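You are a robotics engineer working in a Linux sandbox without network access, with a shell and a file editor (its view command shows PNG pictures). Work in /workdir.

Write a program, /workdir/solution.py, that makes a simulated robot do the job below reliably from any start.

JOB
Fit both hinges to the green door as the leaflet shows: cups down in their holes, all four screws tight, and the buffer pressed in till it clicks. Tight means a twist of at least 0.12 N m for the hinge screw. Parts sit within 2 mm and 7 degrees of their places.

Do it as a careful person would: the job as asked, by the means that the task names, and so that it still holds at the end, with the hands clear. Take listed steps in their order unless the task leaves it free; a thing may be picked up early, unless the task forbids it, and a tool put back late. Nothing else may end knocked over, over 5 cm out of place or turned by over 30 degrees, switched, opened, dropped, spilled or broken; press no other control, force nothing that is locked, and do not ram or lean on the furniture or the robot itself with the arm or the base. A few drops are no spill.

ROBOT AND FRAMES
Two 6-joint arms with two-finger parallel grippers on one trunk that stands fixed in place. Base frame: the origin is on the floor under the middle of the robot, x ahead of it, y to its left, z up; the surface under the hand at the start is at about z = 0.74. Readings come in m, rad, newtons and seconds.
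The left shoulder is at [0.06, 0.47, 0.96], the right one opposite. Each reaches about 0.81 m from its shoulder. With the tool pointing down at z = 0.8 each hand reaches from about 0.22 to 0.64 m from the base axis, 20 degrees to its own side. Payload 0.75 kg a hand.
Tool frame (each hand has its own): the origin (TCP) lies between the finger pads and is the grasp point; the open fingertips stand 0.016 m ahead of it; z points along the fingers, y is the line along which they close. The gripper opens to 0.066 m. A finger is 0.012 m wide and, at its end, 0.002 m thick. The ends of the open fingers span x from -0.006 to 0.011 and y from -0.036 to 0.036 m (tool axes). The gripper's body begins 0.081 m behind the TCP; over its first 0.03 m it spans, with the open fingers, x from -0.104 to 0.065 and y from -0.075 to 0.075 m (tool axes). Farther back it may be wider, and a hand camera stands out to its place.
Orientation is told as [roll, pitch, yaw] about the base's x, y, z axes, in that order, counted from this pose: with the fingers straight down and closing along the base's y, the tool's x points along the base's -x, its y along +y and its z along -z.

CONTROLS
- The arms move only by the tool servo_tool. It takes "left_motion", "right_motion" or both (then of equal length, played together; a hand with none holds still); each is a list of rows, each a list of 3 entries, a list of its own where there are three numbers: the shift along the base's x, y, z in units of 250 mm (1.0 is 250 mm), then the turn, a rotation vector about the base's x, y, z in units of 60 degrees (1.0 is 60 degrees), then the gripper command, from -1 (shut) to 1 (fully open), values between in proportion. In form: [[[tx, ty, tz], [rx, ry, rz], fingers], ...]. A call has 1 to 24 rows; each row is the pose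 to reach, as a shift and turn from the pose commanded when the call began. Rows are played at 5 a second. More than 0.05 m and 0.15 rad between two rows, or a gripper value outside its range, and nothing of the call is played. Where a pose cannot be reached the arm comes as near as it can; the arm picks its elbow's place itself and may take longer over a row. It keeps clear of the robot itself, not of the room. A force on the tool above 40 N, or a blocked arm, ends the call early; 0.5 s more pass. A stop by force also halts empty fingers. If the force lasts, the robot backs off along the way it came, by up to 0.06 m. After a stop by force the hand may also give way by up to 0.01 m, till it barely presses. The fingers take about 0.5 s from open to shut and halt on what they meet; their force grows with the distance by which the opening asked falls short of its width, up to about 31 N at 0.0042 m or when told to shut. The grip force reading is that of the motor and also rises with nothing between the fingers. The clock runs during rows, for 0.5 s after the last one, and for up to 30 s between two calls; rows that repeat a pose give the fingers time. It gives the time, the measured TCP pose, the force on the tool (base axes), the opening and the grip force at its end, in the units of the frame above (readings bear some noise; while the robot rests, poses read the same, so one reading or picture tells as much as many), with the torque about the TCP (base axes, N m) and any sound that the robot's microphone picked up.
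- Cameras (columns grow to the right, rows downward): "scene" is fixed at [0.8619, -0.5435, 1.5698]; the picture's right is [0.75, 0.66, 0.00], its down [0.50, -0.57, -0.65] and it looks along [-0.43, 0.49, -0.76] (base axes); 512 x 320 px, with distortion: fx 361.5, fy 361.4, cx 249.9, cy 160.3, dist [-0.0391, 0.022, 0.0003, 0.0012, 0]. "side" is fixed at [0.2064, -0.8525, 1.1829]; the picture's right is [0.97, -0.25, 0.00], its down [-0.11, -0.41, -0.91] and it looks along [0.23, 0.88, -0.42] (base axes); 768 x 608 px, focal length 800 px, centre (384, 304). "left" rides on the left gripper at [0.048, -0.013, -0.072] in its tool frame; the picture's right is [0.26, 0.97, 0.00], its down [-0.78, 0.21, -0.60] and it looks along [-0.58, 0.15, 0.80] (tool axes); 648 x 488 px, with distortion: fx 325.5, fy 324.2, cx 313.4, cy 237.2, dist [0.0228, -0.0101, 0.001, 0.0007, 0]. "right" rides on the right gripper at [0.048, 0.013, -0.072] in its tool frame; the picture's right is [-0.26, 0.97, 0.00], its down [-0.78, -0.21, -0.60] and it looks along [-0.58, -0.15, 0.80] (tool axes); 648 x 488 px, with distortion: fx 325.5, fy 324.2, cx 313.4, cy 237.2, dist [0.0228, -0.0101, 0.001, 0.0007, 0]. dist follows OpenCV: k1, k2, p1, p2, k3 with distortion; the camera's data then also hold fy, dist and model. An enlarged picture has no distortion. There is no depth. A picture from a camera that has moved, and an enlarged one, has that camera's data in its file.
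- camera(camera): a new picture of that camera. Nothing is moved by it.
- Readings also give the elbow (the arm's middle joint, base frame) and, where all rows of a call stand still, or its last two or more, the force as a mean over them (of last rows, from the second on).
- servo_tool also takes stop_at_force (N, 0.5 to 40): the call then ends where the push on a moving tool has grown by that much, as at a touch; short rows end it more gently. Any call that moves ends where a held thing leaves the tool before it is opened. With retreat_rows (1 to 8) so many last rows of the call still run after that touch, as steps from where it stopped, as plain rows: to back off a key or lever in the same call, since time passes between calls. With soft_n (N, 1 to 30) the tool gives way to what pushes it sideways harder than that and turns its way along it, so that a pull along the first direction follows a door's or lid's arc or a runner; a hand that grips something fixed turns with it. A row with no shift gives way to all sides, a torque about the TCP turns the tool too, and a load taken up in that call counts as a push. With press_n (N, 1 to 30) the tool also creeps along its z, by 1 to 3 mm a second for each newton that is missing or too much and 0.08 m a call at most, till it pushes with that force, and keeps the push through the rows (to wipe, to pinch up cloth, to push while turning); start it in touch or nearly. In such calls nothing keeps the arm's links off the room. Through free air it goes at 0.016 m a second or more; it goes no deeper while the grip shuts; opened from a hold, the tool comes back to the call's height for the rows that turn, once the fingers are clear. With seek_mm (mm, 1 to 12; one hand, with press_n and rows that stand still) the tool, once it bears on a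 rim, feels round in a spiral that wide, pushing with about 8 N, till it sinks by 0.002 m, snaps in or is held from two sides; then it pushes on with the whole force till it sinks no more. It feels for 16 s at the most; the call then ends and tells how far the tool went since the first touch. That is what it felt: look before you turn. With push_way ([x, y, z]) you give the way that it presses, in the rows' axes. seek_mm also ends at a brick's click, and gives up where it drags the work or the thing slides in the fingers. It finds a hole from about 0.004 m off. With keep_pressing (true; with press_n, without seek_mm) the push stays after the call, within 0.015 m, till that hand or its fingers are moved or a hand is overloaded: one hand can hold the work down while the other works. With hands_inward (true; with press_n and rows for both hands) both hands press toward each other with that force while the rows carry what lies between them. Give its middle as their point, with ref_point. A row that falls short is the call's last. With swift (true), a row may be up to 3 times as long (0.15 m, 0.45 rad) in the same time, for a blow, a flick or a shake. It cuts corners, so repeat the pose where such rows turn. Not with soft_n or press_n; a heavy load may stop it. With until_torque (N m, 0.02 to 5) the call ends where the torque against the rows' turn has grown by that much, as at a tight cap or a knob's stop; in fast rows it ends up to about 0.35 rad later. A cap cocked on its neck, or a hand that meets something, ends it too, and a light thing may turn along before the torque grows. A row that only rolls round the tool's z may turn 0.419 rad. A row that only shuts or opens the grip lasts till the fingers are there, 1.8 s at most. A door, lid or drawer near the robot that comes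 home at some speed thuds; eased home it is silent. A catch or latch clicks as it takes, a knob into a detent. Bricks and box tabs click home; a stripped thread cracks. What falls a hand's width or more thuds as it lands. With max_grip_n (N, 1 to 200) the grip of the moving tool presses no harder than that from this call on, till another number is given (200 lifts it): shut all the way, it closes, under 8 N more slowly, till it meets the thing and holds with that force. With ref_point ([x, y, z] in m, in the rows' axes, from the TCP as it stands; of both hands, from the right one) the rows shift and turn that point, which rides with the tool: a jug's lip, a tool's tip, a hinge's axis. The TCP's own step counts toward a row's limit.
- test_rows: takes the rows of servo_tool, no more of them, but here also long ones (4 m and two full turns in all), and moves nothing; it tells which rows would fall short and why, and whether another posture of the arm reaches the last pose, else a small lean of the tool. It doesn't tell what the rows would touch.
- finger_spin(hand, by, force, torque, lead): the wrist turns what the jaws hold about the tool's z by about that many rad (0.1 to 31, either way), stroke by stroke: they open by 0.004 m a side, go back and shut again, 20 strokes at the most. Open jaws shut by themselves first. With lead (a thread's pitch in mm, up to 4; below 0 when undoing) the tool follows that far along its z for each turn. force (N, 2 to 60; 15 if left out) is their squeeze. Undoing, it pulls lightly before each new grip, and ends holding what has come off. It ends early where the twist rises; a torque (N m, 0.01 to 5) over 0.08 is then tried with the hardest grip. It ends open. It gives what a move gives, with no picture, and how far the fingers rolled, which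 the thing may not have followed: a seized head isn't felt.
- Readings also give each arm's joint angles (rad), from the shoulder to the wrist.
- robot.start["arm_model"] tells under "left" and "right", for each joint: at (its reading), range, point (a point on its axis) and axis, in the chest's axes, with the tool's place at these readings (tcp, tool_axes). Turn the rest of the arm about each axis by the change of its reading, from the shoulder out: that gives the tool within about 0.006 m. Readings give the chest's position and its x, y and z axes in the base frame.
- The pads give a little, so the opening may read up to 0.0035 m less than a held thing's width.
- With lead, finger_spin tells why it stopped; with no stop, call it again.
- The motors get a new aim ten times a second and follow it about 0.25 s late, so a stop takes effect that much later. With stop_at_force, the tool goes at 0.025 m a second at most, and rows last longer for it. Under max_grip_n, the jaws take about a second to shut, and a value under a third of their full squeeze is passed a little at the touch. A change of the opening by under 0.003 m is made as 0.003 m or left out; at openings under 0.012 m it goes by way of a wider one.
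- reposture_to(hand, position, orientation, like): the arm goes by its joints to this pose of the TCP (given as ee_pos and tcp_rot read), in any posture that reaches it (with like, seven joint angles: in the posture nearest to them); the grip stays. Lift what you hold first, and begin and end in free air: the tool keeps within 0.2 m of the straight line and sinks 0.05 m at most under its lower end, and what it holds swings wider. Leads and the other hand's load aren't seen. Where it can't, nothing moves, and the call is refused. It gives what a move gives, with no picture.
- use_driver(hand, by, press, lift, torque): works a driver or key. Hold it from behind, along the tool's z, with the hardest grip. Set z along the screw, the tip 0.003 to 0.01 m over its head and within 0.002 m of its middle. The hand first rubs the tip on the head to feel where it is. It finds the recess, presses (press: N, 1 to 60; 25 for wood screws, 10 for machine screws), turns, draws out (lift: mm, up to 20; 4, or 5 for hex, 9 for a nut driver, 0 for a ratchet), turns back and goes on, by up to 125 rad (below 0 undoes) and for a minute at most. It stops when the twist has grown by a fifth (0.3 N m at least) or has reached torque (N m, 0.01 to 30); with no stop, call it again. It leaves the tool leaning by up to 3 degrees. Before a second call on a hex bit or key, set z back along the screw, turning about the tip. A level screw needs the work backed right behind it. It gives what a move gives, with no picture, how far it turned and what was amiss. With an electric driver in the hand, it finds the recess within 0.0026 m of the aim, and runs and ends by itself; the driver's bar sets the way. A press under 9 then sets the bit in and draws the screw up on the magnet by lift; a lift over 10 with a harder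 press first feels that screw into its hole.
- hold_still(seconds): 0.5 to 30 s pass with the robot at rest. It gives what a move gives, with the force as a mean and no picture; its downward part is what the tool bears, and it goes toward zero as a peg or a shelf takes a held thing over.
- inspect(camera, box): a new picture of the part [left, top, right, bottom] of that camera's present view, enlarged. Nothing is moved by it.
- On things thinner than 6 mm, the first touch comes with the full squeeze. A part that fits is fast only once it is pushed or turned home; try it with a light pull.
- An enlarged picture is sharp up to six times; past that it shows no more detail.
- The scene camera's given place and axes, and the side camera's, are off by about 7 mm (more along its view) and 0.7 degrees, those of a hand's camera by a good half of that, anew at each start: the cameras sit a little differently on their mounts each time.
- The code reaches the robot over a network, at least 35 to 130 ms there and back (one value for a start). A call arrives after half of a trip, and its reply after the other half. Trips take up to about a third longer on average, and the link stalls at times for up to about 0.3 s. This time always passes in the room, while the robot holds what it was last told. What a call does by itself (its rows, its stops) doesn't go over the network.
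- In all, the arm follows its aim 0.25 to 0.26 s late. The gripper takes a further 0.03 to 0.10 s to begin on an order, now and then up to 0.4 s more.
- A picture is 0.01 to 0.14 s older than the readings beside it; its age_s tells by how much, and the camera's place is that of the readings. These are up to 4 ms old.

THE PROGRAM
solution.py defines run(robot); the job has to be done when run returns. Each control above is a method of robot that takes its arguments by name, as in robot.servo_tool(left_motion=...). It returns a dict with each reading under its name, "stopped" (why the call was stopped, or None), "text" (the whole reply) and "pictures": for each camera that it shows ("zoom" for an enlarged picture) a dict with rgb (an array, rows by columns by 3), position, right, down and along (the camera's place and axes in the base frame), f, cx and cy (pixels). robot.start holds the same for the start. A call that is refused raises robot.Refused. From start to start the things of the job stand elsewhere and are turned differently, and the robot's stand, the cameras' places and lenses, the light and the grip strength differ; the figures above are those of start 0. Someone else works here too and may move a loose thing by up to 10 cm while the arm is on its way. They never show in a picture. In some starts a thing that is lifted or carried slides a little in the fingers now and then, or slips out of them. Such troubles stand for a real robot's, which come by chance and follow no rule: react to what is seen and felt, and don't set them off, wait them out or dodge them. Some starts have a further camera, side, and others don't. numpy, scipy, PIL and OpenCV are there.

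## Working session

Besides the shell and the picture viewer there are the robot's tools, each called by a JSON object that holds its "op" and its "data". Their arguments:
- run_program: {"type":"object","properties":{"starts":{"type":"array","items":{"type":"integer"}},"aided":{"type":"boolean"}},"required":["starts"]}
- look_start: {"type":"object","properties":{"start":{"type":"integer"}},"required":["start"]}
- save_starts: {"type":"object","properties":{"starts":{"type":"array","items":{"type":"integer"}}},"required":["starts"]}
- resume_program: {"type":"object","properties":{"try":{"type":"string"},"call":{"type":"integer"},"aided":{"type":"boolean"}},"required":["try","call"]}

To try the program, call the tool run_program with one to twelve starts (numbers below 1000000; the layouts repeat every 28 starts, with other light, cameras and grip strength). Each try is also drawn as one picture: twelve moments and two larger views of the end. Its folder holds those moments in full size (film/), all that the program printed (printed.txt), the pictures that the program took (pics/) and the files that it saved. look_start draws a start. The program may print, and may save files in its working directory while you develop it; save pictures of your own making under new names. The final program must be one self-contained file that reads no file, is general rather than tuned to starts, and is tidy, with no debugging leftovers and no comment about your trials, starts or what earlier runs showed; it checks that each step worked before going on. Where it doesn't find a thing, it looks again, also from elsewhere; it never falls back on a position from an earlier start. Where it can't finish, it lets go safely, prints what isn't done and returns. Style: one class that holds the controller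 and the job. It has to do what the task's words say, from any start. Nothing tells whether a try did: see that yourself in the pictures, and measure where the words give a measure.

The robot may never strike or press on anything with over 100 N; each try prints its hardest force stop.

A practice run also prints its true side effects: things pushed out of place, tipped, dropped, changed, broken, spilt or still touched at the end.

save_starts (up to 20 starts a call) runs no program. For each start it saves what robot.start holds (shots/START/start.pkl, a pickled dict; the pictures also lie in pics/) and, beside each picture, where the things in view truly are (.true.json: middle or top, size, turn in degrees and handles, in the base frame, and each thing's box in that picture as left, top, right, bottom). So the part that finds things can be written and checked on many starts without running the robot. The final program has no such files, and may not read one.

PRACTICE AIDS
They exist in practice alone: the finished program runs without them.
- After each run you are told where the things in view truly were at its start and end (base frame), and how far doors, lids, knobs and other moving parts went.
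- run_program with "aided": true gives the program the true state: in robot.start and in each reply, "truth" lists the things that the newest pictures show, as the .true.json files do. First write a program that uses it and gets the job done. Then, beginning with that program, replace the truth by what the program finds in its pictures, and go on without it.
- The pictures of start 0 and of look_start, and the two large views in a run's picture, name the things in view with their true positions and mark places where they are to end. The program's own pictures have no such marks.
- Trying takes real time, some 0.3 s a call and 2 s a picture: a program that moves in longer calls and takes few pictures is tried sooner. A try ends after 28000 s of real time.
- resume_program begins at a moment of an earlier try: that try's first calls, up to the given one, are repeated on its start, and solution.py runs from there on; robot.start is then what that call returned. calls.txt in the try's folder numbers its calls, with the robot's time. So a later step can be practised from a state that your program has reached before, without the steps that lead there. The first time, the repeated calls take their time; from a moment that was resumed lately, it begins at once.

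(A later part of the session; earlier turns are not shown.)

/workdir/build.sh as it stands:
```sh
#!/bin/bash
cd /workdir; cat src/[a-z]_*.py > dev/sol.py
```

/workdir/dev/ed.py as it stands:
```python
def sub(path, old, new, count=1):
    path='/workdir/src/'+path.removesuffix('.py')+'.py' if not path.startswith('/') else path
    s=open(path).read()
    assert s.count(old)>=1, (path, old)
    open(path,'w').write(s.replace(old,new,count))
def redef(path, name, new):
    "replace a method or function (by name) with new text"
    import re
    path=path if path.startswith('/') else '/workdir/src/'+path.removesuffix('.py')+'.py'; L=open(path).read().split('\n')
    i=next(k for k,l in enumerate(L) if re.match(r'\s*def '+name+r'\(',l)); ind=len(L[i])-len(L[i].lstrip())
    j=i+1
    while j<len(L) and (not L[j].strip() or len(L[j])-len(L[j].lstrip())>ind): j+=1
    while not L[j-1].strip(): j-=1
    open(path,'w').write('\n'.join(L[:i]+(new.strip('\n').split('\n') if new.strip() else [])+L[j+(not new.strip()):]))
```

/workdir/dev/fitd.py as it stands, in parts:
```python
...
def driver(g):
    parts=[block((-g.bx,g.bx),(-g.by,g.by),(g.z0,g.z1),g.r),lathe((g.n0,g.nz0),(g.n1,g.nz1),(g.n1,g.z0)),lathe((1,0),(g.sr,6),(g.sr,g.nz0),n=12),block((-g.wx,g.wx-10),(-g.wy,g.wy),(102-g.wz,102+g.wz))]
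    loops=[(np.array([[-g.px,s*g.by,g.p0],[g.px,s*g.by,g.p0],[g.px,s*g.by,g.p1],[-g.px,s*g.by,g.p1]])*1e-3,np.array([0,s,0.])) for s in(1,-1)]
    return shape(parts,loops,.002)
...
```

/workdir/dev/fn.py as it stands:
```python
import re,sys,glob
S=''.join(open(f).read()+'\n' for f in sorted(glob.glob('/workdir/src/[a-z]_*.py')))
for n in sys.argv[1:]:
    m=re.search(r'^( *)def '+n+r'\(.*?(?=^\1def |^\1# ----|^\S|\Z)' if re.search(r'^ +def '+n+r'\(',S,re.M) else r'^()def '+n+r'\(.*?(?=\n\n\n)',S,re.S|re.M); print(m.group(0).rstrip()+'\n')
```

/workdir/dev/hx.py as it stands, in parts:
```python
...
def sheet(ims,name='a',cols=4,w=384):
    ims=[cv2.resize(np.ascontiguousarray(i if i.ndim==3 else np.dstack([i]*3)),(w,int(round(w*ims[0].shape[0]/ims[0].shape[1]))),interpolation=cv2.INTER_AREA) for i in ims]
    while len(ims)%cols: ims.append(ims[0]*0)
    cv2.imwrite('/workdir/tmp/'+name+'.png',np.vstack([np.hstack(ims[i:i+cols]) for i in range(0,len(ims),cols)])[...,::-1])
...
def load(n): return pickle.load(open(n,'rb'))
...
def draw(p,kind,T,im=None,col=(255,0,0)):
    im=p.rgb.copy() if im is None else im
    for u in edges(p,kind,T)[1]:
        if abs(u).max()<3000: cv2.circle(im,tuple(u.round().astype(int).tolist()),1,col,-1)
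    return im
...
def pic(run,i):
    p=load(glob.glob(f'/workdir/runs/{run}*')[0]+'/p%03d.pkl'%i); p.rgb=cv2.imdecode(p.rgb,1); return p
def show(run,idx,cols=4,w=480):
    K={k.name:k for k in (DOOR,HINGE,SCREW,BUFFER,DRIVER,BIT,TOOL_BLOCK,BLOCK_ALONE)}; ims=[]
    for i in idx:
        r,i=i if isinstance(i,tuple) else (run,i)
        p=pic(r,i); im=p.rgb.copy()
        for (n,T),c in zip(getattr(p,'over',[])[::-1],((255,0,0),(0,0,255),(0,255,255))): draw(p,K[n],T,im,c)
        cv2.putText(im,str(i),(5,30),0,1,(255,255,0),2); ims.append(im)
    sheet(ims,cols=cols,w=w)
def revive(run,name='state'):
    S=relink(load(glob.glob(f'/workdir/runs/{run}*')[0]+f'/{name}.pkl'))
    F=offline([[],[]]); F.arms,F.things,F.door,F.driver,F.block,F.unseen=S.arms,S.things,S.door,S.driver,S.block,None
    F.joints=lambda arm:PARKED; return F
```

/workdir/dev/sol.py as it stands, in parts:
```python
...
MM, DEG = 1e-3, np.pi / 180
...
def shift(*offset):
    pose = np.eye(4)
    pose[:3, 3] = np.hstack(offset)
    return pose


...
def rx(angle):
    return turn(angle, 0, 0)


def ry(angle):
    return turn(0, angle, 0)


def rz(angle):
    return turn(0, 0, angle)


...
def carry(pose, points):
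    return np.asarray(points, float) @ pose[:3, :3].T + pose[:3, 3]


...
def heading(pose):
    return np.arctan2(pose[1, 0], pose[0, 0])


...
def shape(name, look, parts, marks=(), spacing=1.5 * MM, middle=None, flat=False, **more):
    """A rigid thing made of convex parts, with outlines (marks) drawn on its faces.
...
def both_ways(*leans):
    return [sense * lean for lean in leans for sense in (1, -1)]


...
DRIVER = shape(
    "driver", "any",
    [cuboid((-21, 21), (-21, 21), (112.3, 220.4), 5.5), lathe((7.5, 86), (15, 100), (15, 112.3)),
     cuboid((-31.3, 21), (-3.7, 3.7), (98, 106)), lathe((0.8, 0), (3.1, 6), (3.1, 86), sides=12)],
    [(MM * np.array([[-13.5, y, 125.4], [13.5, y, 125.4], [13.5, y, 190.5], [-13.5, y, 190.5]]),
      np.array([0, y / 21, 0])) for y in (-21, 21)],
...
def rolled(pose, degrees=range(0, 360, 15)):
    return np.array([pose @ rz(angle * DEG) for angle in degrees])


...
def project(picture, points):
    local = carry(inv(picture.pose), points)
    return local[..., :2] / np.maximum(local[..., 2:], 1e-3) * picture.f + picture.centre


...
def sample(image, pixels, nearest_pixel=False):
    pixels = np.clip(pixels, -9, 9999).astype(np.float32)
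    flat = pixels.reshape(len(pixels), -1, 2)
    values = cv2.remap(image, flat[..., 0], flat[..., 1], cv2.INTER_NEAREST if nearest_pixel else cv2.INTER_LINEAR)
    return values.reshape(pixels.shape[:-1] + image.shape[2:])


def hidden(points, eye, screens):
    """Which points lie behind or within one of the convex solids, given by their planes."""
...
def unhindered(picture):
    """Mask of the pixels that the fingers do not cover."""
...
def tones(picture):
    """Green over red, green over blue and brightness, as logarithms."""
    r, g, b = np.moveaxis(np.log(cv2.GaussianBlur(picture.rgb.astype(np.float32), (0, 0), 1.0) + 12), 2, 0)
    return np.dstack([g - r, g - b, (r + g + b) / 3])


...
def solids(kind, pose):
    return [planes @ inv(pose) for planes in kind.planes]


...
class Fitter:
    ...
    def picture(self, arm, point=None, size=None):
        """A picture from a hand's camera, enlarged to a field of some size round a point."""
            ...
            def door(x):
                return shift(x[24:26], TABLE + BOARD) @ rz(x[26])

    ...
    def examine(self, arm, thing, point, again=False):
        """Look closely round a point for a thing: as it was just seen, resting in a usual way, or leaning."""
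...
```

```bash
cd /workdir && cat src/c_vision.py
```

```text
# ------------------------------------------------------------------------------------ vision

FINGER = (((-2.5, 10), (-0.7, 3), 17), ((-22, 24), (-0.7, 25), -35), ((-27, 29), (0, 30), -62))
CELL, CORNER = 0.005, np.array([0.15, -0.85])             # the plan of the table is a grid of such cells
PLAN = CORNER + CELL * np.dstack(np.meshgrid(np.arange(190), np.arange(340), indexing="ij"))


def camera_pose(data):
    pose = shift(data["position"])
    u, _, v = np.linalg.svd(np.array([data["right"], data["down"], data["along"]]).T)
    pose[:3, :3] = u @ v
    return pose


def project(picture, points):
    local = carry(inv(picture.pose), points)
    return local[..., :2] / np.maximum(local[..., 2:], 1e-3) * picture.f + picture.centre


def sight_lines(picture, pixels):
    flat = (np.asarray(pixels, float) - picture.centre) / picture.f
    return np.concatenate([flat, np.ones_like(flat[..., :1])], -1) @ picture.pose[:3, :3].T


def on_level(picture, pixels, level):
    lines, eye = sight_lines(picture, pixels), picture.pose[:3, 3]
    return eye + lines * (level - eye[2]) / np.minimum(lines[..., 2:], -1e-3)


def scale(picture, points):
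    """Pixels per metre at points."""
    return picture.f / np.maximum(carry(inv(picture.pose), points)[..., 2], 0.02)


def table_scale(picture):
    return scale(picture, on_level(picture, np.array(picture.rgb.shape[1::-1]) / 2, TABLE))


def sample(image, pixels, nearest_pixel=False):
    pixels = np.clip(pixels, -9, 9999).astype(np.float32)
    flat = pixels.reshape(len(pixels), -1, 2)
    values = cv2.remap(image, flat[..., 0], flat[..., 1], cv2.INTER_NEAREST if nearest_pixel else cv2.INTER_LINEAR)
    return values.reshape(pixels.shape[:-1] + image.shape[2:])


def hidden(points, eye, screens):
    """Which points lie behind or within one of the convex solids, given by their planes."""
    result = np.zeros(len(points), bool)
    for planes in screens:
        height, rate = points @ planes[:, :3].T + planes[:, 3], (eye - points) @ planes[:, :3].T
        cross = -height / np.where(abs(rate) < 1e-12, 1e-12, rate)
        result |= np.where(rate < 0, cross, 0).max(1) < np.where(rate >= 0, cross, 1).min(1)
    return result


def cached(function):
    """Work a picture's derived image out once."""
    def wrapper(picture, *arguments):
        key = (function.__name__, *arguments)
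        if key not in picture.cache:
            picture.cache[key] = function(picture, *arguments)
        return picture.cache[key]
    return wrapper


def finger_solids(tool, opening):
    finger = MM * np.array([[x, y, z] for xs, ys, z in FINGER for x in xs for y in ys]) + [0, opening / 2, 0]
    return [ConvexHull(carry(tool, finger * [1, side, 1])).equations for side in (1, -1)]


@cached
def unhindered(picture):
    """Mask of the pixels that the fingers do not cover."""
    rows, columns = picture.rgb.shape[:2]
    grid = np.dstack(np.meshgrid(np.arange(2, columns, 4), np.arange(2, rows, 4)))
    eye = picture.pose[:3, 3]
    covered = hidden(eye + 0.3 * sight_lines(picture, grid).reshape(-1, 3), eye, picture.blinds)
    return cv2.resize((~covered).reshape(grid.shape[:2]).astype(np.float32), (columns, rows))


@cached
def tones(picture):
    """Green over red, green over blue and brightness, as logarithms."""
    r, g, b = np.moveaxis(np.log(cv2.GaussianBlur(picture.rgb.astype(np.float32), (0, 0), 1.0) + 12), 2, 0)
    return np.dstack([g - r, g - b, (r + g + b) / 3])


@cached
def coloured(picture, look):
    """How well each pixel has a large thing's colour, judged against the table's."""
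    a, b, v = np.moveaxis(tones(picture) - picture.tint, 2, 0)
    mask = {"green": (a > 0.2) & (v > -0.3), "white": (a > 0.06) & (b < -0.1) & (v > -0.1),
            "orange": (a < -0.35) & (b > 0.3), "yellow": (a > -0.3) & (b > 0.55),
            "tan": (abs(a) < 0.08) * (abs(b - 0.06) < 0.12) * np.clip(v / 0.4, 0, 1)}[look].astype(np.float32)
    if look == "orange":                                  # the handle's black pads count as well
        mask = cv2.morphologyEx(cv2.medianBlur(mask, 5), cv2.MORPH_CLOSE, np.ones((31, 31)))
    return mask


@cached
def salience(picture, look):
    """How much each pixel looks like a small thing on bare wood or on the door."""
    dots, covered = table_scale(picture), unhindered(picture) < 0.99
    tone = (tones(picture) - picture.tint)[tuple(distance_transform_edt(covered, return_indices=True)[1])]
    coarse = np.clip(tone * 100 + 128, 0, 255).astype(np.uint8)
    ground = (cv2.medianBlur(coarse, min(int(0.03 * dots) * 2 + 3, 201)) - 128.0) / 100
    (a, b, v), (da, db, dv) = np.moveaxis(ground, 2, 0), np.moveaxis(tone - ground, 2, 0)
    wood, door = (abs(a - 0.02) < 0.1) & (abs(b) < 0.13) & (v > -0.6), (a > 0.18) & (b > -0.18) & (v > -0.1)
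    measure = {"brass": (wood | door) * (a + da > -0.25) * db / 0.3,
               "white": (wood | door) * (b + db < -0.1) * np.minimum(dv / 0.3, -db / 0.05),
               "orange": coloured(picture, "orange"),
               "any": wood * (da - db - 0.03) / 0.1 + door * (abs(dv) - 0.1) / 0.3}[look]
    return (np.clip(measure, 0, 1) * ~covered).astype(np.float32)


def likeness(picture, kind, door):
    """How much the surroundings of each pixel look like a thing; the door's own patches look like a hinge."""
    measure = salience(picture, "orange" if kind is DRIVER else kind.look).copy()
    for patch in PATCHES * (kind is HINGE):
        cv2.fillConvexPoly(measure, cv2.convexHull(project(picture, carry(door, patch)).astype(np.int32)), 0.1)
    return cv2.GaussianBlur(measure, (0, 0), kind.size * table_scale(picture) / 7)


@cached
def slopes(picture, look):
    """Gradients of the channels in which a thing of this look stands out."""
    mix = {"any": [[0, 0, 1], [2.2, 0, 0], [0, 1.5, 0]], "green": [[2, 0, 0.6]], "brass": [[0, 0.8, 0]],
           "white": [[0, -1, 0.8]], "tan": [[0, 0, 1]]}[look]
    channels = np.dstack([tones(picture) @ np.float32(row) for row in mix])
    return [cv2.Sobel(channels, -1, *order).reshape(channels.shape) / 8 for order in ((1, 0), (0, 1))]


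def contrast(look, dx, dy, nx, ny):
    """Strength of an edge with outward normal nx, ny; a thing is brighter than its surroundings in its look."""
    across, along = dx * nx + dy * ny, dy * nx - dx * ny
    strength = np.sqrt(np.maximum((across ** 2 - 3 * along ** 2).sum(-1), 0))
    return strength if look == "any" else strength * (across[..., 0] < 0)


def edges(picture, kind, pose):
    """Indices, pixels and outward normals of the edge points that face the camera."""
    eye = picture.pose[:3, 3]
    toward = carry(inv(pose), eye) - kind.points
    first, second = (toward * kind.first).sum(1) > 0, (toward * kind.second).sum(1) > 0
    index = np.flatnonzero((first != second) | (first & kind.sharp))
    if kind.flat:
        pixels = project(picture, carry(pose, kind.points[index]))
        index = index[((pixels > -20) & (pixels < np.add(picture.rgb.shape[1::-1], 20))).all(1)]
    index = index[~hidden(skin(kind, pose, index), eye, solids(kind, pose))]
    pixels, along, out = (project(picture, carry(pose, kind.points[index] + 0.1 * MM * way))
                          for way in (0, kind.along[index], kind.outward[index]))
    normals = (along - pixels)[:, ::-1] * [1, -1]
    length = norm(normals, axis=1)
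    normals *= (np.sign((normals * (out - pixels)).sum(1)) / (length + 1e-12))[:, None]
    dots = scale(picture, carry(pose, kind.points[index]))
    keep = np.flatnonzero(length > 0.03 * MM * dots)
    cell = kind.spacing * (np.median(dots) if len(dots) else 1)
    cells = np.round(np.c_[pixels[keep] / cell, normals[keep]]) @ [1e6, 1e2, 3, 1]
    keep = keep[np.unique(cells, return_index=True)[1]]
    return index[keep], pixels[keep], normals[keep]


def skin(kind, pose, index):
    """Edge points lifted just off a thing's surface."""
    return carry(pose, kind.points[index] + 0.25 * MM * (kind.first[index] + kind.second[index]))


def solids(kind, pose):
    return [planes @ inv(pose) for planes in kind.planes]


def track(picture, kind, pose, doubt, windows=(3, 2, 1, 0.6), about=None, others=()):
    """Pull a pose onto the picture's edges, which are sought within ever narrower windows (mm).

    doubt holds the prior spread of turn and shift in the frame about.  Returns the pose, the
    share of the edges that is in sight, the share of those that fit (score), their number and
    the information matrix of the fit.
    """
    about = shift(carry(pose, kind.middle)) if about is None else about
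    inner, x, prior = inv(about) @ pose, np.zeros(6), np.diag(np.asarray(doubt, float) ** -2)
    screens = [planes for other in others for planes in solids(*other)]
    for window in windows:
        index, pixels, normals = edges(picture, kind, about @ twist(x) @ inner)
        shown = len(index) and (sample(unhindered(picture), pixels) > 0.99) & ~hidden(
            skin(kind, about @ twist(x) @ inner, index), picture.pose[:3, 3], screens)
        if np.sum(shown) < 12:
            return Record(pose=pose, score=0, share=0, count=0, information=0 * prior, evenness=0)
        dots = np.median(scale(picture, carry(pose, kind.points[index])))
        reach = max(window * MM * dots, 2)
        steps = np.arange(-np.ceil(reach) - 1, np.ceil(reach) + 2)
        probes = pixels[:, None] + steps[:, None] * normals[:, None]
        strength = contrast(kind.look, *(sample(d, probes) for d in slopes(picture, kind.look)),
                            normals[:, :1, None], normals[:, 1:, None])
        middle = strength[:, 1:-1]
        peaks = ((middle >= strength[:, :-2]) & (middle > strength[:, 2:]) & (middle > 0.016)
                 & (sample(unhindered(picture), probes[:, 1:-1]) > 0.99))
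        merit = peaks * middle ** 0.5 * np.exp(-0.7 * (steps[1:-1] / reach) ** 2)
        found = np.flatnonzero(shown & peaks.any(1))
        best = merit[found].argmax(1)
        a, b, c = (strength[found, best + k] for k in range(3))
        targets = pixels[found] + normals[found] * (steps[best + 1] + 0.5 * (a - c) / (a - 2 * b + c))[:, None]

        def misses(x):
            points = carry(about @ twist(x) @ inner, kind.points[index[found]])
            return ((project(picture, points) - targets) * normals[found]).sum(1)

        for tightness in (0.8, 0.5, 0.35):
            miss = misses(x)
            jac = np.array([(misses(x + 1e-6 * d) - miss) / 1e-6 for d in np.eye(6)]).T
            weights = (1 + (miss / (reach * tightness)) ** 2) ** -2 / (2.0 + (0.7 * MM * dots) ** 2)
            information = jac.T @ (jac * weights[:, None])
            x = x - np.linalg.solve(information + prior, jac.T @ (weights * miss) + prior @ x)
    fitting, weights = found[abs(misses(x)) < max(0.3 * MM * dots, 0.9)], kind.weights[index]
    return Record(pose=about @ twist(x) @ inner, count=len(fitting), information=information,
                  score=weights[fitting].sum() / max(weights[shown].sum(), 20), share=shown.mean(),
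                  evenness=evenness(normals, fitting, kind.points[index, 2] > 0.016))


def evenness(normals, fitting, upper):
    """The geometric mean of the shares of edges that fit, in two directions and in two parts of a thing."""
    fits = np.isin(np.arange(len(normals)), fitting)
    return np.prod([max(np.linalg.det(normals[part & fits].T @ normals[part & fits]), 0)
                    / np.linalg.det(normals[part].T @ normals[part] + 2 * np.eye(2))
                    for part in (upper, ~upper)]) ** 0.25


def sweep(picture, kind, poses, reach, keep=4):
    """Slide each pose on its level to where its edges fit best, and return the best few."""
    dots = scale(picture, carry(poses[0], kind.middle))
    factor = min(1, 130 / kind.size / dots, 1 / (0.3 * MM * dots))
    small = Record(rgb=cv2.resize(picture.rgb, None, fx=factor, fy=factor, interpolation=cv2.INTER_AREA),
                   f=picture.f * factor, centre=(picture.centre + 0.5) * factor - 0.5, pose=picture.pose, cache={})
    rows, columns = small.rgb.shape[:2]
    shown, pad, maps = cv2.resize(unhindered(picture), (columns, rows)) > 0.99, int(reach * dots * factor) + 1, []
    for angle in circle(16):
        edge = contrast(kind.look, *slopes(small, kind.look), np.cos(angle), np.sin(angle)) * shown
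        edge = cv2.dilate(np.minimum(edge / 0.06, 1).astype(np.float32), np.ones((3, 3)))
        maps.append(np.pad(edge - 0.7 * cv2.blur(edge, (15, 15)), pad))
    results = []
    for pose in poses:
        index, pixels, normals = (part[::len(part) // 180 + 1] for part in edges(small, kind, pose))
        angles = np.round(np.arctan2(normals[:, 1], normals[:, 0]) * 8 / np.pi).astype(int) % 16
        groups = np.zeros(len(index), int)
        if kind is HINGE:                                 # its arm and its cup both have to fit, along and across
            along = np.diff(project(small, carry(pose, [[0, 0, 0], [0, 0, 0.07]])), axis=0)[0]
            groups = 2 * (kind.points[index, 2] > 0.016) + (abs(normals @ along) > 0.7 * norm(along))
        counts, votes = np.bincount(groups, minlength=1), np.zeros((4, 2 * pad + 1, 2 * pad + 1), np.float32)
        for (x, y), angle, group in zip(np.round(pixels).astype(int).tolist(), angles, groups):
            if 0 <= x < columns and 0 <= y < rows:
                votes[group] += maps[angle][y:y + 2 * pad + 1, x:x + 2 * pad + 1]
        shares = np.sqrt(np.maximum(votes[:len(counts)] / (counts[:, None, None] + 1), 0))
        _, best, _, at = cv2.minMaxLoc(np.average(shares, 0, np.sqrt(counts) + 1e-9))
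        middle = carry(pose, kind.middle)
        moved = on_level(small, project(small, middle) + at - pad, middle[2])
        results.append((best, shift(moved - middle) @ pose))
    return [pose for _, pose in sorted(results, key=lambda result: -result[0])[:keep]]


def alike(picture, kind, a, b):
    """Whether a thing takes up much the same place at two poses, in the room or in a picture."""
    ends = np.outer([kind.corners[:, 2].min(), kind.corners[:, 2].max()], UP)
    apart = norm(project(picture, carry(a, ends)) - project(picture, carry(b, ends)), axis=1).mean()
    return (apart < kind.size / 4 * scale(picture, a[:3, 3])
            or norm(carry(a, kind.middle) - carry(b, kind.middle)) < min(kind.size / 3, 0.015))


def is_orange(picture, pose):
    """One if the driver's handle at this pose would cover mostly orange pixels, else less."""
    pixels = project(picture, carry(pose, HANDLE))
    seen = sample(unhindered(picture), pixels)
    return min(2 * seen @ sample(coloured(picture, "orange"), pixels) / max(seen.sum(), 6), 1)


def table_tint(pictures, sides):
    """The table's colour, seen beside the door."""
    bare = np.array([[x, y * side, TABLE] for side in sides
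                     for x in np.arange(0.4, 0.7, 0.01) for y in np.arange(0.3, 0.55, 0.01)])
    return np.median(np.vstack([sample(tones(p), project(p, bare))[sample(unhindered(p), project(p, bare)) > 0.99]
                                for p in pictures]), 0)


def stamp(pictures, look, inside, outside, headings, allowed=True, against=1.0):
    """Score and pose on the table of a large thing whose inside points have its colour and outside points not."""
    layers = {}
    for height in set(np.round(np.r_[inside[:, 2], outside[:, 2]], 2)):
        pixels = [project(p, np.dstack([PLAN, np.full(PLAN.shape[:2], TABLE + height)])) for p in pictures]
        seen = [sample(unhindered(p), at) for p, at in zip(pictures, pixels)]
        votes = sum(s * ((1 + against) * sample(coloured(p, look), at) - against)
                    for p, at, s in zip(pictures, pixels, seen))
        layers[height] = np.pad(votes / (sum(seen) + 0.8), 60)
    best, (rows, columns) = (-np.inf, None), PLAN.shape[:2]
    for angle in headings:
        total = np.zeros((rows, columns), np.float32)
        for points, weight in ((inside, 0.6 / len(inside)), (outside, -0.4 / max(len(outside), 1))):
            for x, y, z in carry(rz(angle), points):
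                i, j = round(x / CELL) + 60, round(y / CELL) + 60
                total += weight * layers[np.round(z, 2)][i:i + rows, j:j + columns]
        _, score, _, (j, i) = cv2.minMaxLoc(cv2.blur(total, (2, 2)) * allowed)
        if score > best[0]:
            best = score, shift(PLAN[i, j] - CELL / 2, TABLE) @ rz(angle)
    return best


def face(low, high, step=0.02):
    """Points on a rectangle between two corners, which may rise with x, and points just round it."""
    def grid(margin):
        xs, ys = (np.linspace(a - margin, b + margin, int((b - a) / step) + 2) for a, b in zip(low[:2], high[:2]))
        return np.array([[[x, y, np.interp(x, (low[0], high[0]), (low[2], high[2]))] for y in ys] for x in xs])
    rim = grid(0.012)
    return grid(-0.006).reshape(-1, 3), np.vstack([rim[0], rim[-1], rim[:, 0], rim[:, -1]])
```

```bash
cd /workdir && grep -n -i "driver\|STEP\|FAIL" runs/073_start1042/log.txt | sed -n 1,80p; cd dev && python -c "
from hx import *
show('073_start1042',[112,113,114,115,116,117,126,127],cols=4,w=400)
"
```

```text
1:  0 STEP find the parts and the tools g t=0 real=0
4: 55 driver 0.00 block 0.00 driver d=[-3.9 -3.8 -1.4] axis 0.2 yaw -1.3 (tilt 0) block turn 0.4 pic 16
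7: 74 STEP fit hinge 1 fit_hinge t=247 real=255
45:134 STEP fit hinge 2 fit_hinge t=375 real=413
77:186 STEP set screw 3 stand t=484 real=564
117:241 STEP set screw 1 stand t=606 real=748
166:286 STEP set screw 4 stand t=704 real=926
208:343 STEP set screw 2 stand t=831 real=1106
239:376 STEP tighten screw 1 drive t=902 real=1215
240:376 grip driver right fine z [-0.   -0.97 -0.26] x [-0.  -0.3  1. ] q [ 0.6  1.   1.  -1.2  1.8 -1.1]
241:380 refine driver True 0.00 moved 3 axis 1 spin -2 pic 95
275:418 STEP tighten screw 2 drive t=978 real=1323
294:439 STEP tighten screw 3 drive t=1013 real=1384
313:463 STEP tighten screw 4 drive t=1055 real=1456
317:474 refine driver True 0.00 moved 1 axis 0 spin 0 pic 113
319:474 grip driver left fine z [-0.   -0.91 -0.42] x [-0.  -0.4  0.9] q [ 1.1  0.8  1.1 -0.4  1.   1.3]
320:477 refine driver True 0.00 moved 3 axis 0 spin 0 pic 114
326:485 FAIL the driver left the fingers | ('stopped in row 6 (left hand): the held thing left the tool; the commanded pose is now the measured one', 0.0, 0.0655)
327:486 STEP tighten screw 4 drive t=1113 real=1525
329:490 examine driver [451.   7. 791.] True 0.74
330:490 grip driver left fine z [ 0.91  0.   -0.42] x [0.4 0.  0.9] q [ 1.1  0.9  0.9 -0.4  1.2  1.4]
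331:492 refine driver True 0.74 moved 2 axis 0 spin -0 pic 117
358:524 STEP put the driver back stow_driver t=1187 real=1636
362:534 refine driver True 0.74 moved 1 axis 0 spin 0 pic 125
364:534 grip driver right fine z [ 0.97  0.   -0.26] x [0.3 0.  1. ] q [ 1.   0.8  1.  -0.2  1.2  1.1]
365:537 refine driver False 0.74 moved 0 axis 0 spin 0 pic 126
366:540 examine driver [415.  -3. 791.] True 0.74
367:540 grip driver right fine z [ 0.91  0.   -0.42] x [0.4 0.  0.9] q [ 1.1  0.8  1.2 -0.5  1.   1.3]
368:543 refine driver True 0.74 moved 1 axis 0 spin 0 pic 128
380:566 refine driver True 0.74 moved 4 axis 1 spin -0 pic 132
381:566 STEP set the buffer stand t=1282 real=1747
412:599 STEP press the buffer in press_buffer t=1352 real=1831
427:615 FAIL the buffer has not clicked in | 
428:616 STEP see whether a buffer is in its hole look_again t=1384 real=1873
436:631 STEP press the buffer in press_buffer t=1422 real=1911
450:645 STEP  park t=1448 real=1953
451:645 STEP  park t=1448 real=1953
```

View /workdir/tmp/a.png

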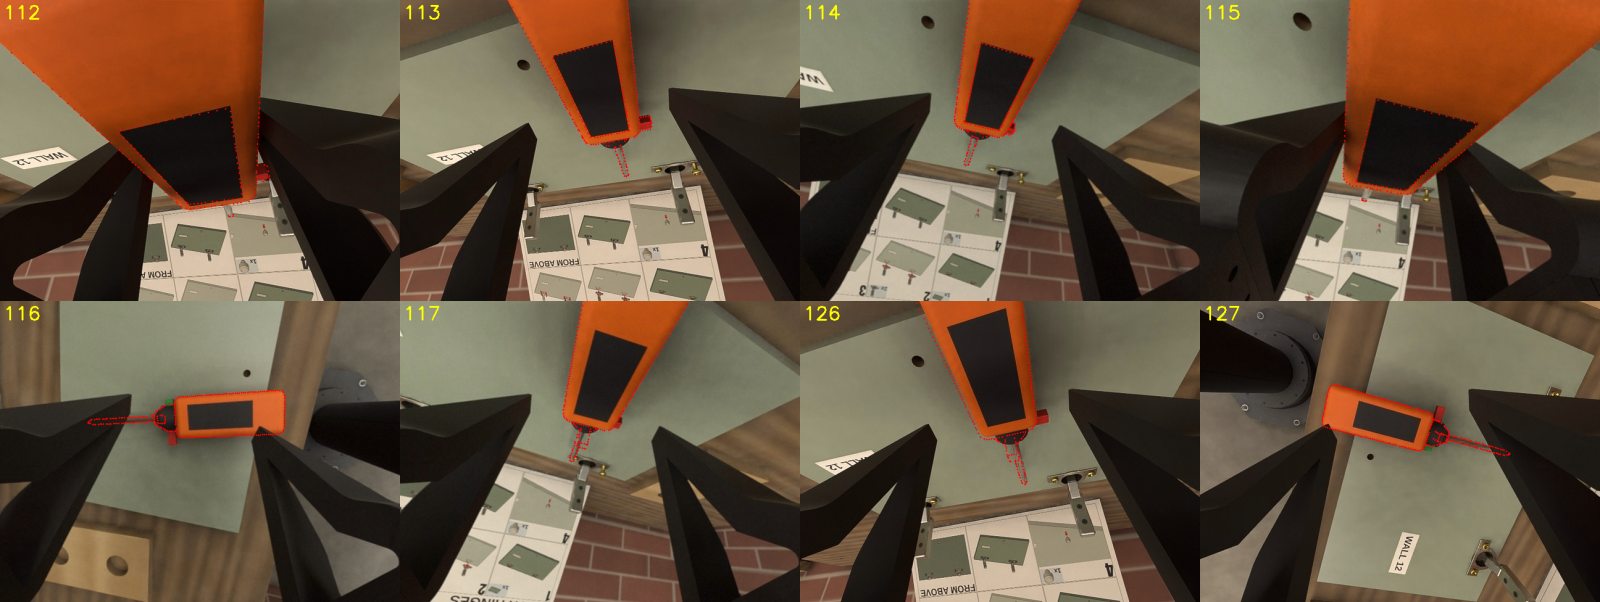

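```bash
cd /workdir && cat > tmp/e1.py <<'EOF'
import sys; sys.path.insert(0,'/workdir/dev')
from ed import sub
sub('b_shapes', '''    spacing=2 * MM, middle=(0, 0, 150), rests=[ry(90 * DEG), rx(90 * DEG), rx(-90 * DEG)], leanings=[],
    places={0: 0, 1: 0.5, 2: 0.5}, spins=both_ways(0, 5, 12, 24), round=False, mass=0.37, lift=0.03, back=0.05,
    wobble=0.09, reach=2, least=0.42,''', '''    spacing=2 * MM, middle=(0, 0, 150), rests=[ry(90 * DEG), rx(90 * DEG), rx(-90 * DEG), ry(-95 * DEG)],
    leanings=[], places={0: 0, 1: 0.5, 2: 0.5}, spins=both_ways(0, 5, 12, 24), round=False, mass=0.37, lift=0.03,
    back=0.05, wobble=0.09, reach=2, least=0.42,''')
sub('b_shapes', '''BIT = shape(''', '''REDDISH = MM * np.array([[x, y, z] for x in (-21.5, 21.5) for y in (-8, 8) for z in (135, 158, 180)]
                        + [[-31.8, 0, 102], [-27, -4.2, 102], [-27, 4.2, 102]])     # its plain faces and its bar's end
BIT = shape(''')
sub('c_vision', '''def table_tint(''', '''def best_roll(picture, pose):
    """The driver's pose, rolled by quarter turns till its plain faces and its bar's end lie on reddish pixels."""
    def merit(pose):
        points = carry(pose, REDDISH)
        pixels = project(picture, points)
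        shown = sample(unhindered(picture), pixels) * ~hidden(points, picture.pose[:3, 3], solids(DRIVER, pose))
        return shown @ np.sign(picture.tint[0] - 0.35 - sample(tones(picture), pixels)[:, 0])
    return max(rolled(pose, range(0, 360, 90)), key=merit)


def table_tint(''')
sub('e_look', '''        thing.score = score
        if score > kind.least:
            thing.pose = pose
        return score > kind.least

    def best_fit''', '''        if kind is DRIVER and pose is not None and abs(pose[2, 2]) < 0.5:
            pose = best_roll(picture, pose)
        thing.score = score
        if score > kind.least:
            thing.pose = pose
        return score > kind.least

    def best_fit''')
EOF
python tmp/e1.py && ./build.sh && awk 'length>120' dev/sol.py; grep -l "examine driver" runs/0[4-7]*/log.txt | tail -30; grep -h "examine driver" runs/0[4-7]*/log.txt | wc -l
```

```text
runs/054_start47/log.txt
runs/055_start52/log.txt
runs/057_start56/log.txt
runs/057_start69/log.txt
runs/061_start103/log.txt
runs/062_start159/log.txt
runs/066_start270/log.txt
runs/069_start1023/log.txt
runs/069_start316/log.txt
runs/073_start1042/log.txt
50Traceback (most recent call last):
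  File "/workdir/tmp/e1.py", line 22, in <module>
    sub('e_look', '''        thing.score = score
    ~~~^^^^^^^^^^^^^^^^^^^^^^^^^^^^^^^^^^^^^^^^^
            if score > kind.least:
            ^^^^^^^^^^^^^^^^^^^^^^
    ...<9 lines>...
    
    
        def best_fit''')
        ^^^^^^^^^^^^^^^^
  File "/workdir/dev/ed.py", line 4, in sub
    assert s.count(old)>=1, (path, old)
           ^^^^^^^^^^^^^^^
AssertionError: ('/workdir/src/e_look.py', '        thing.score = score\n        if score > kind.least:\n            thing.pose = pose\n        return score > kind.least\n\n    def best_fit')
```

```bash
cd /workdir && cat > tmp/e1.py <<'EOF'
import sys; sys.path.insert(0,'/workdir/dev')
from ed import sub
sub('e_look', '''        thing.score = score
        if score > kind.least:
            thing.pose = pose
        return score > kind.least
''', '''        if kind is DRIVER and pose is not None and abs(pose[2, 2]) < 0.5:
            pose = best_roll(picture, pose)
        thing.score = score
        if score > kind.least:
            thing.pose = pose
        return score > kind.least
''')
EOF
python tmp/e1.py && ./build.sh && awk 'length>120' dev/sol.py; grep -n "best_roll" dev/sol.py; grep "examine driver.*True" runs/0[4-7]*/log.txt | cut -c1-120; python dev/fn.py canonical at_rest refine
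```

```text
889:def best_roll(picture, pose):
1475:            pose = best_roll(picture, pose)
runs/054_start47/log.txt:531 examine driver [446. 128. 791.] True 0.77
runs/054_start47/log.txt:618 examine driver [ 940. -355.  773.] True 0.55
runs/054_start47/log.txt:654 examine driver [ 845. -290.  773.] True 0.57
runs/054_start47/log.txt:718 examine driver [ 900. -290.  773.] True 0.50
runs/054_start47/log.txt:741 examine driver [ 741. -278.  773.] True 0.48
runs/054_start47/log.txt:748 examine driver [ 820. -340.  773.] True 0.63
runs/054_start47/log.txt:750 examine driver [ 834. -356.  763.] True 0.48
runs/055_start52/log.txt:793 examine driver [494. -38. 791.] True 0.67
runs/055_start52/log.txt:821 examine driver [416.  57. 791.] True 0.76
runs/055_start52/log.txt:826 examine driver [419.  56. 791.] True 0.73
runs/055_start52/log.txt:831 examine driver [419.  56. 791.] True 0.72
runs/055_start52/log.txt:836 examine driver [419.  56. 791.] True 0.70
runs/055_start52/log.txt:879 examine driver [414.  51. 791.] True 0.73
runs/057_start56/log.txt:623 examine driver [524.  -4. 791.] True 0.78
runs/057_start56/log.txt:647 examine driver [ 440. -108.  791.] True 0.79
runs/057_start69/log.txt:452 examine driver [421. 107. 791.] True 0.77
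runs/061_start103/log.txt:534 examine driver [453. 108. 791.] True 0.67
runs/062_start159/log.txt:719 examine driver [457.  60. 791.] True 0.69
runs/066_start270/log.txt:1020 examine driver [412.  13. 791.] True 0.61
runs/066_start270/log.txt:1023 examine driver [474.  38. 791.] True 0.74
runs/069_start1023/log.txt:670 examine driver [481.  36. 791.] True 0.69
runs/069_start316/log.txt:621 examine driver [615. 150. 791.] True 0.52
runs/069_start316/log.txt:626 examine driver [603. 155. 786.] True 0.54
runs/073_start1042/log.txt:490 examine driver [451.   7. 791.] True 0.74
runs/073_start1042/log.txt:540 examine driver [415.  -3. 791.] True 0.74
def canonical(kind, pose):
    """A round thing's pose, rolled so that its x points down as far as it can."""
    return pose @ rz(np.arctan2(-pose[2, 1], -pose[2, 0])) if kind.round else pose

def at_rest(kind, pose):
    """The pose turned exactly to the usual way of resting that it is close to, or None."""
    pose = canonical(kind, pose)
    middle = carry(pose, kind.middle)
    for rest in kind.rests:
        tilt = np.cross(pose[:3, :3] @ rest[2, :3], UP)
        if norm(tilt) < kind.wobble and pose[2, :3] @ rest[2, :3] > 0:
            return shift(middle) @ turn(tilt) @ shift(-middle) @ pose
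    return None

    def refine(self, picture, thing):
        """Correct a thing's pose from a picture; returns whether it is about where it was thought to be."""
        kind, pivot = thing.kind, shift(carry(thing.pose, thing.kind.middle))
        score, pose = self.best_fit(picture, thing, [thing.pose])
        if score < kind.least + 0.15:
            poses = [pivot @ rz(angle * DEG) @ inv(pivot) @ thing.pose for angle in both_ways(0, 8, 16)[1:]]
            score, pose = max((score, pose), self.best_fit(picture, thing, sweep(picture, kind, poses, 0.01, 3)),
                              key=lambda fit: fit[0])
        if score > kind.least:
            thing.pose = pose
        return score > kind.least
```

```bash
cd /workdir/dev && cat > t57.py <<'EOF'
from hx import *
runs='054_start47 055_start52 057_start56 057_start69 061_start103 062_start159 066_start270 069_start1023 069_start316 073_start1042'.split()
ims=[]
for run in runs:
    n=0
    for f in sorted(glob.glob(f'/workdir/runs/{run}/p[0-9]*.pkl')):
        p=load(f)
        ov=[T for k,T in getattr(p,'over',[]) if k=='driver']
        if not ov or abs(ov[-1][2,2])>.5: continue
        T=ov[-1]; m=carry(T,DRIVER.middle)
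        if norm(p.pose[:3,3]-m)<.2 or m[2]>.80 or m[0]>.7: continue
        p.rgb=cv2.imdecode(p.rgb,1); p.cache={}
        B=best_roll(p,T); r=round(heading(inv(T)@B)/DEG)
        n+=1
        if n>3: continue
        im=draw(p,DRIVER,B,col=(0,255,255)); cv2.putText(im,f'{run[4:]} {f[-7:-4]} r{r}',(5,30),0,1,(255,255,0),2); ims.append(im)
        print(run,f[-7:-4],r)
sheet(ims[:20],cols=5,w=380)
EOF
python t57.py
```

```text
054_start47 114 0
055_start52 214 180
055_start52 220 -90
055_start52 222 -90
057_start56 125 90
057_start56 130 90
057_start69 103 0
061_start103 111 0
062_start159 159 0
066_start270 236 0
066_start270 237 -90
069_start1023 150 -90
069_start316 129 90
069_start316 131 0
069_start316 132 0
073_start1042 116 90
073_start1042 127 90
```

View /workdir/tmp/a.png

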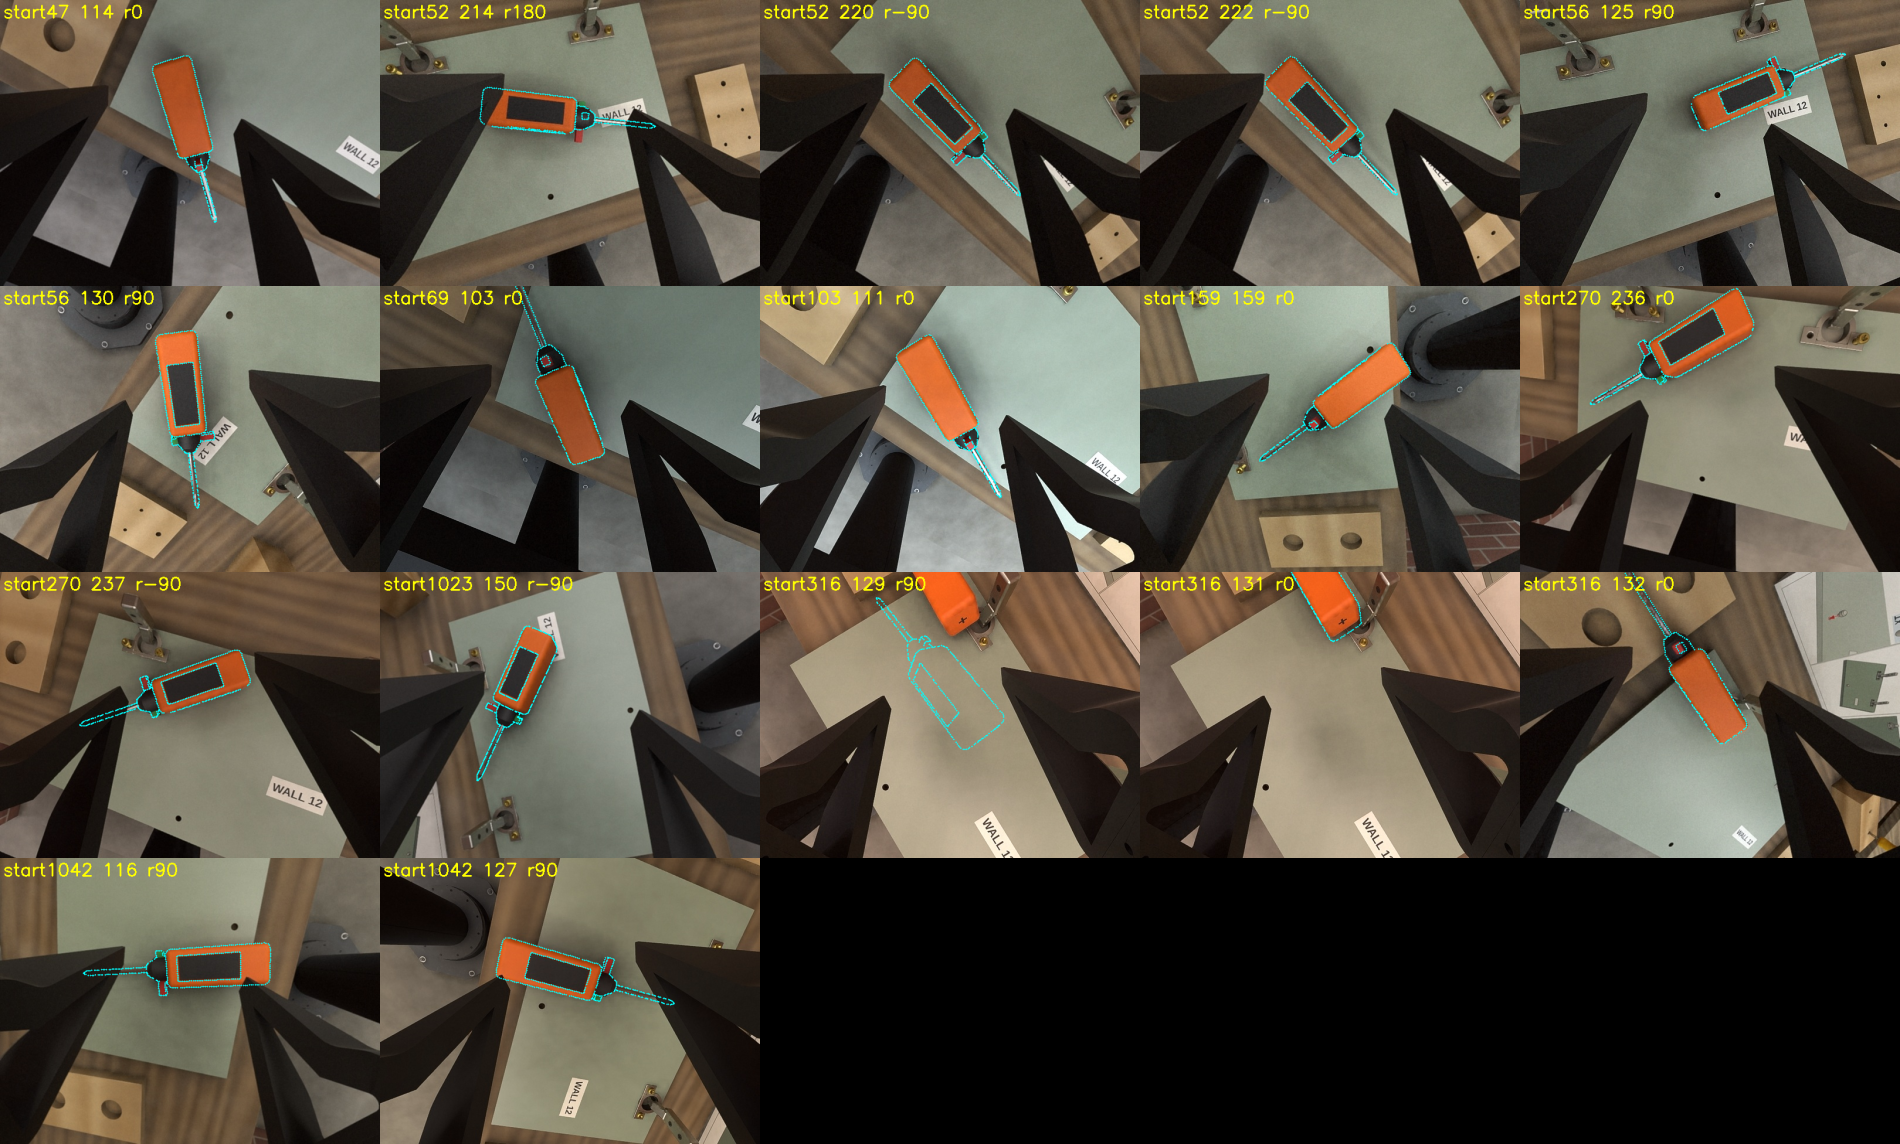

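```bash
cd /workdir && cat > tmp/e1.py <<'EOF'
import sys; sys.path.insert(0,'/workdir/dev')
from ed import sub
sub('b_shapes', '''REDDISH = MM * np.array([[x, y, z] for x in (-21.5, 21.5) for y in (-8, 8) for z in (135, 158, 180)]
                        + [[-31.8, 0, 102], [-27, -4.2, 102], [-27, 4.2, 102]])     # its plain faces and its bar's end
''', '''PLAIN = MM * np.array([[x, y, z] for x in (-21.5, 21.5) for y in (-8, 8) for z in (135, 158, 180)])   # orange faces
RED_END = MM * np.array([[-31.8, 0, 102]] + [[x, y, 102] for x in (-29, -25) for y in (-4.2, 4.2)])  # of its bar
''')
sub('c_vision', '''    """The driver's pose, rolled by quarter turns till its plain faces and its bar's end lie on reddish pixels."""
    def merit(pose):
        points = carry(pose, REDDISH)
        pixels = project(picture, points)
        shown = sample(unhindered(picture), pixels) * ~hidden(points, picture.pose[:3, 3], solids(DRIVER, pose))
        return shown @ np.sign(picture.tint[0] - 0.35 - sample(tones(picture), pixels)[:, 0])
    return max(rolled(pose, range(0, 360, 90)), key=merit)
''', '''    """The driver's pose, rolled by quarter turns till its plain faces and its bar's end are reddish, its pads not."""
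    def redness(pose, points):
        pixels = project(picture, points)
        shown = sample(unhindered(picture), pixels) * ~hidden(points, picture.pose[:3, 3], solids(DRIVER, pose))
        return shown @ np.sign(picture.tint[0] - 0.35 - sample(tones(picture), pixels)[:, 0])

    return max(rolled(pose, range(0, 360, 90)), key=lambda pose: redness(pose, carry(pose, np.r_[PLAIN, RED_END]))
               - redness(pose, carry(pose @ rz(90 * DEG), PLAIN)))
''')
EOF
python tmp/e1.py && ./build.sh && awk 'length>120' dev/sol.py; cd dev; cat > t58.py <<'EOF'
from hx import *
L=[('054_start47',114),('055_start52',214),('055_start52',220),('057_start56',125),('057_start56',130),('057_start69',103),('061_start103',111),('062_start159',159),('066_start270',236),('066_start270',237),('069_start1023',150),('069_start316',131),('069_start316',132),('073_start1042',116),('073_start1042',127)]
F=revive('073_start1042'); F.table=F.door.pose
ims=[]
for run,i in L:
    p=pic(run,i); p.cache={}
    T=[T for k,T in p.over if k=='driver'][-1]; m=carry(T,DRIVER.middle)
    F.things=[F.driver]; F.picture=lambda *a:p; F.door.pose=shift(m[0],m[1],.758)
    t0=time.time(); r=F.examine(F.arms[0],F.driver,m+[.01,.01,0]); B=F.driver.pose
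    print(run,i,r,'%.2f'%F.driver.score,'roll',round(heading(inv(T)@B)/DEG),'up',B[2,:3].round(2),'%.1fs'%(time.time()-t0))
    im=draw(p,DRIVER,B,col=(0,255,255)); cv2.putText(im,f'{run[4:]} {i}',(5,30),0,1,(255,255,0),2); ims.append(im)
sheet(ims[:20],cols=5,w=380)
EOF
python t58.py
```

```text
054_start47 114 True 0.76 roll 0 up [-1. -0. -0.] 1.5s
055_start52 214 True 0.66 roll -90 up [ 0. -1. -0.] 1.5s
055_start52 220 True 0.78 roll -90 up [ 0. -1. -0.] 1.4s
057_start56 125 True 0.75 roll 90 up [-0.  1.  0.] 1.5s
057_start56 130 True 0.81 roll 90 up [ 0.  1. -0.] 1.6s
057_start69 103 True 0.77 roll 0 up [-1. -0. -0.] 1.5s
061_start103 111 True 0.67 roll 0 up [-1. -0.  0.] 1.6s
062_start159 159 True 0.69 roll 0 up [-1. -0.  0.] 1.6s
066_start270 236 True 0.70 roll 0 up [-0. -1.  0.] 1.5s
066_start270 237 True 0.69 roll -88 up [-0.04 -1.    0.02] 1.5s
069_start1023 150 True 0.65 roll -90 up [-0. -1.  0.] 3.1s
069_start316 131 True 0.72 roll 0 up [-0.97  0.21  0.11] 1.4s
069_start316 132 True 0.62 roll 4 up [-0.98  0.18  0.12] 1.5s
073_start1042 116 True 0.69 roll 90 up [0. 1. 0.] 1.5s
073_start1042 127 True 0.69 roll 90 up [-0.  1.  0.] 1.5s
```

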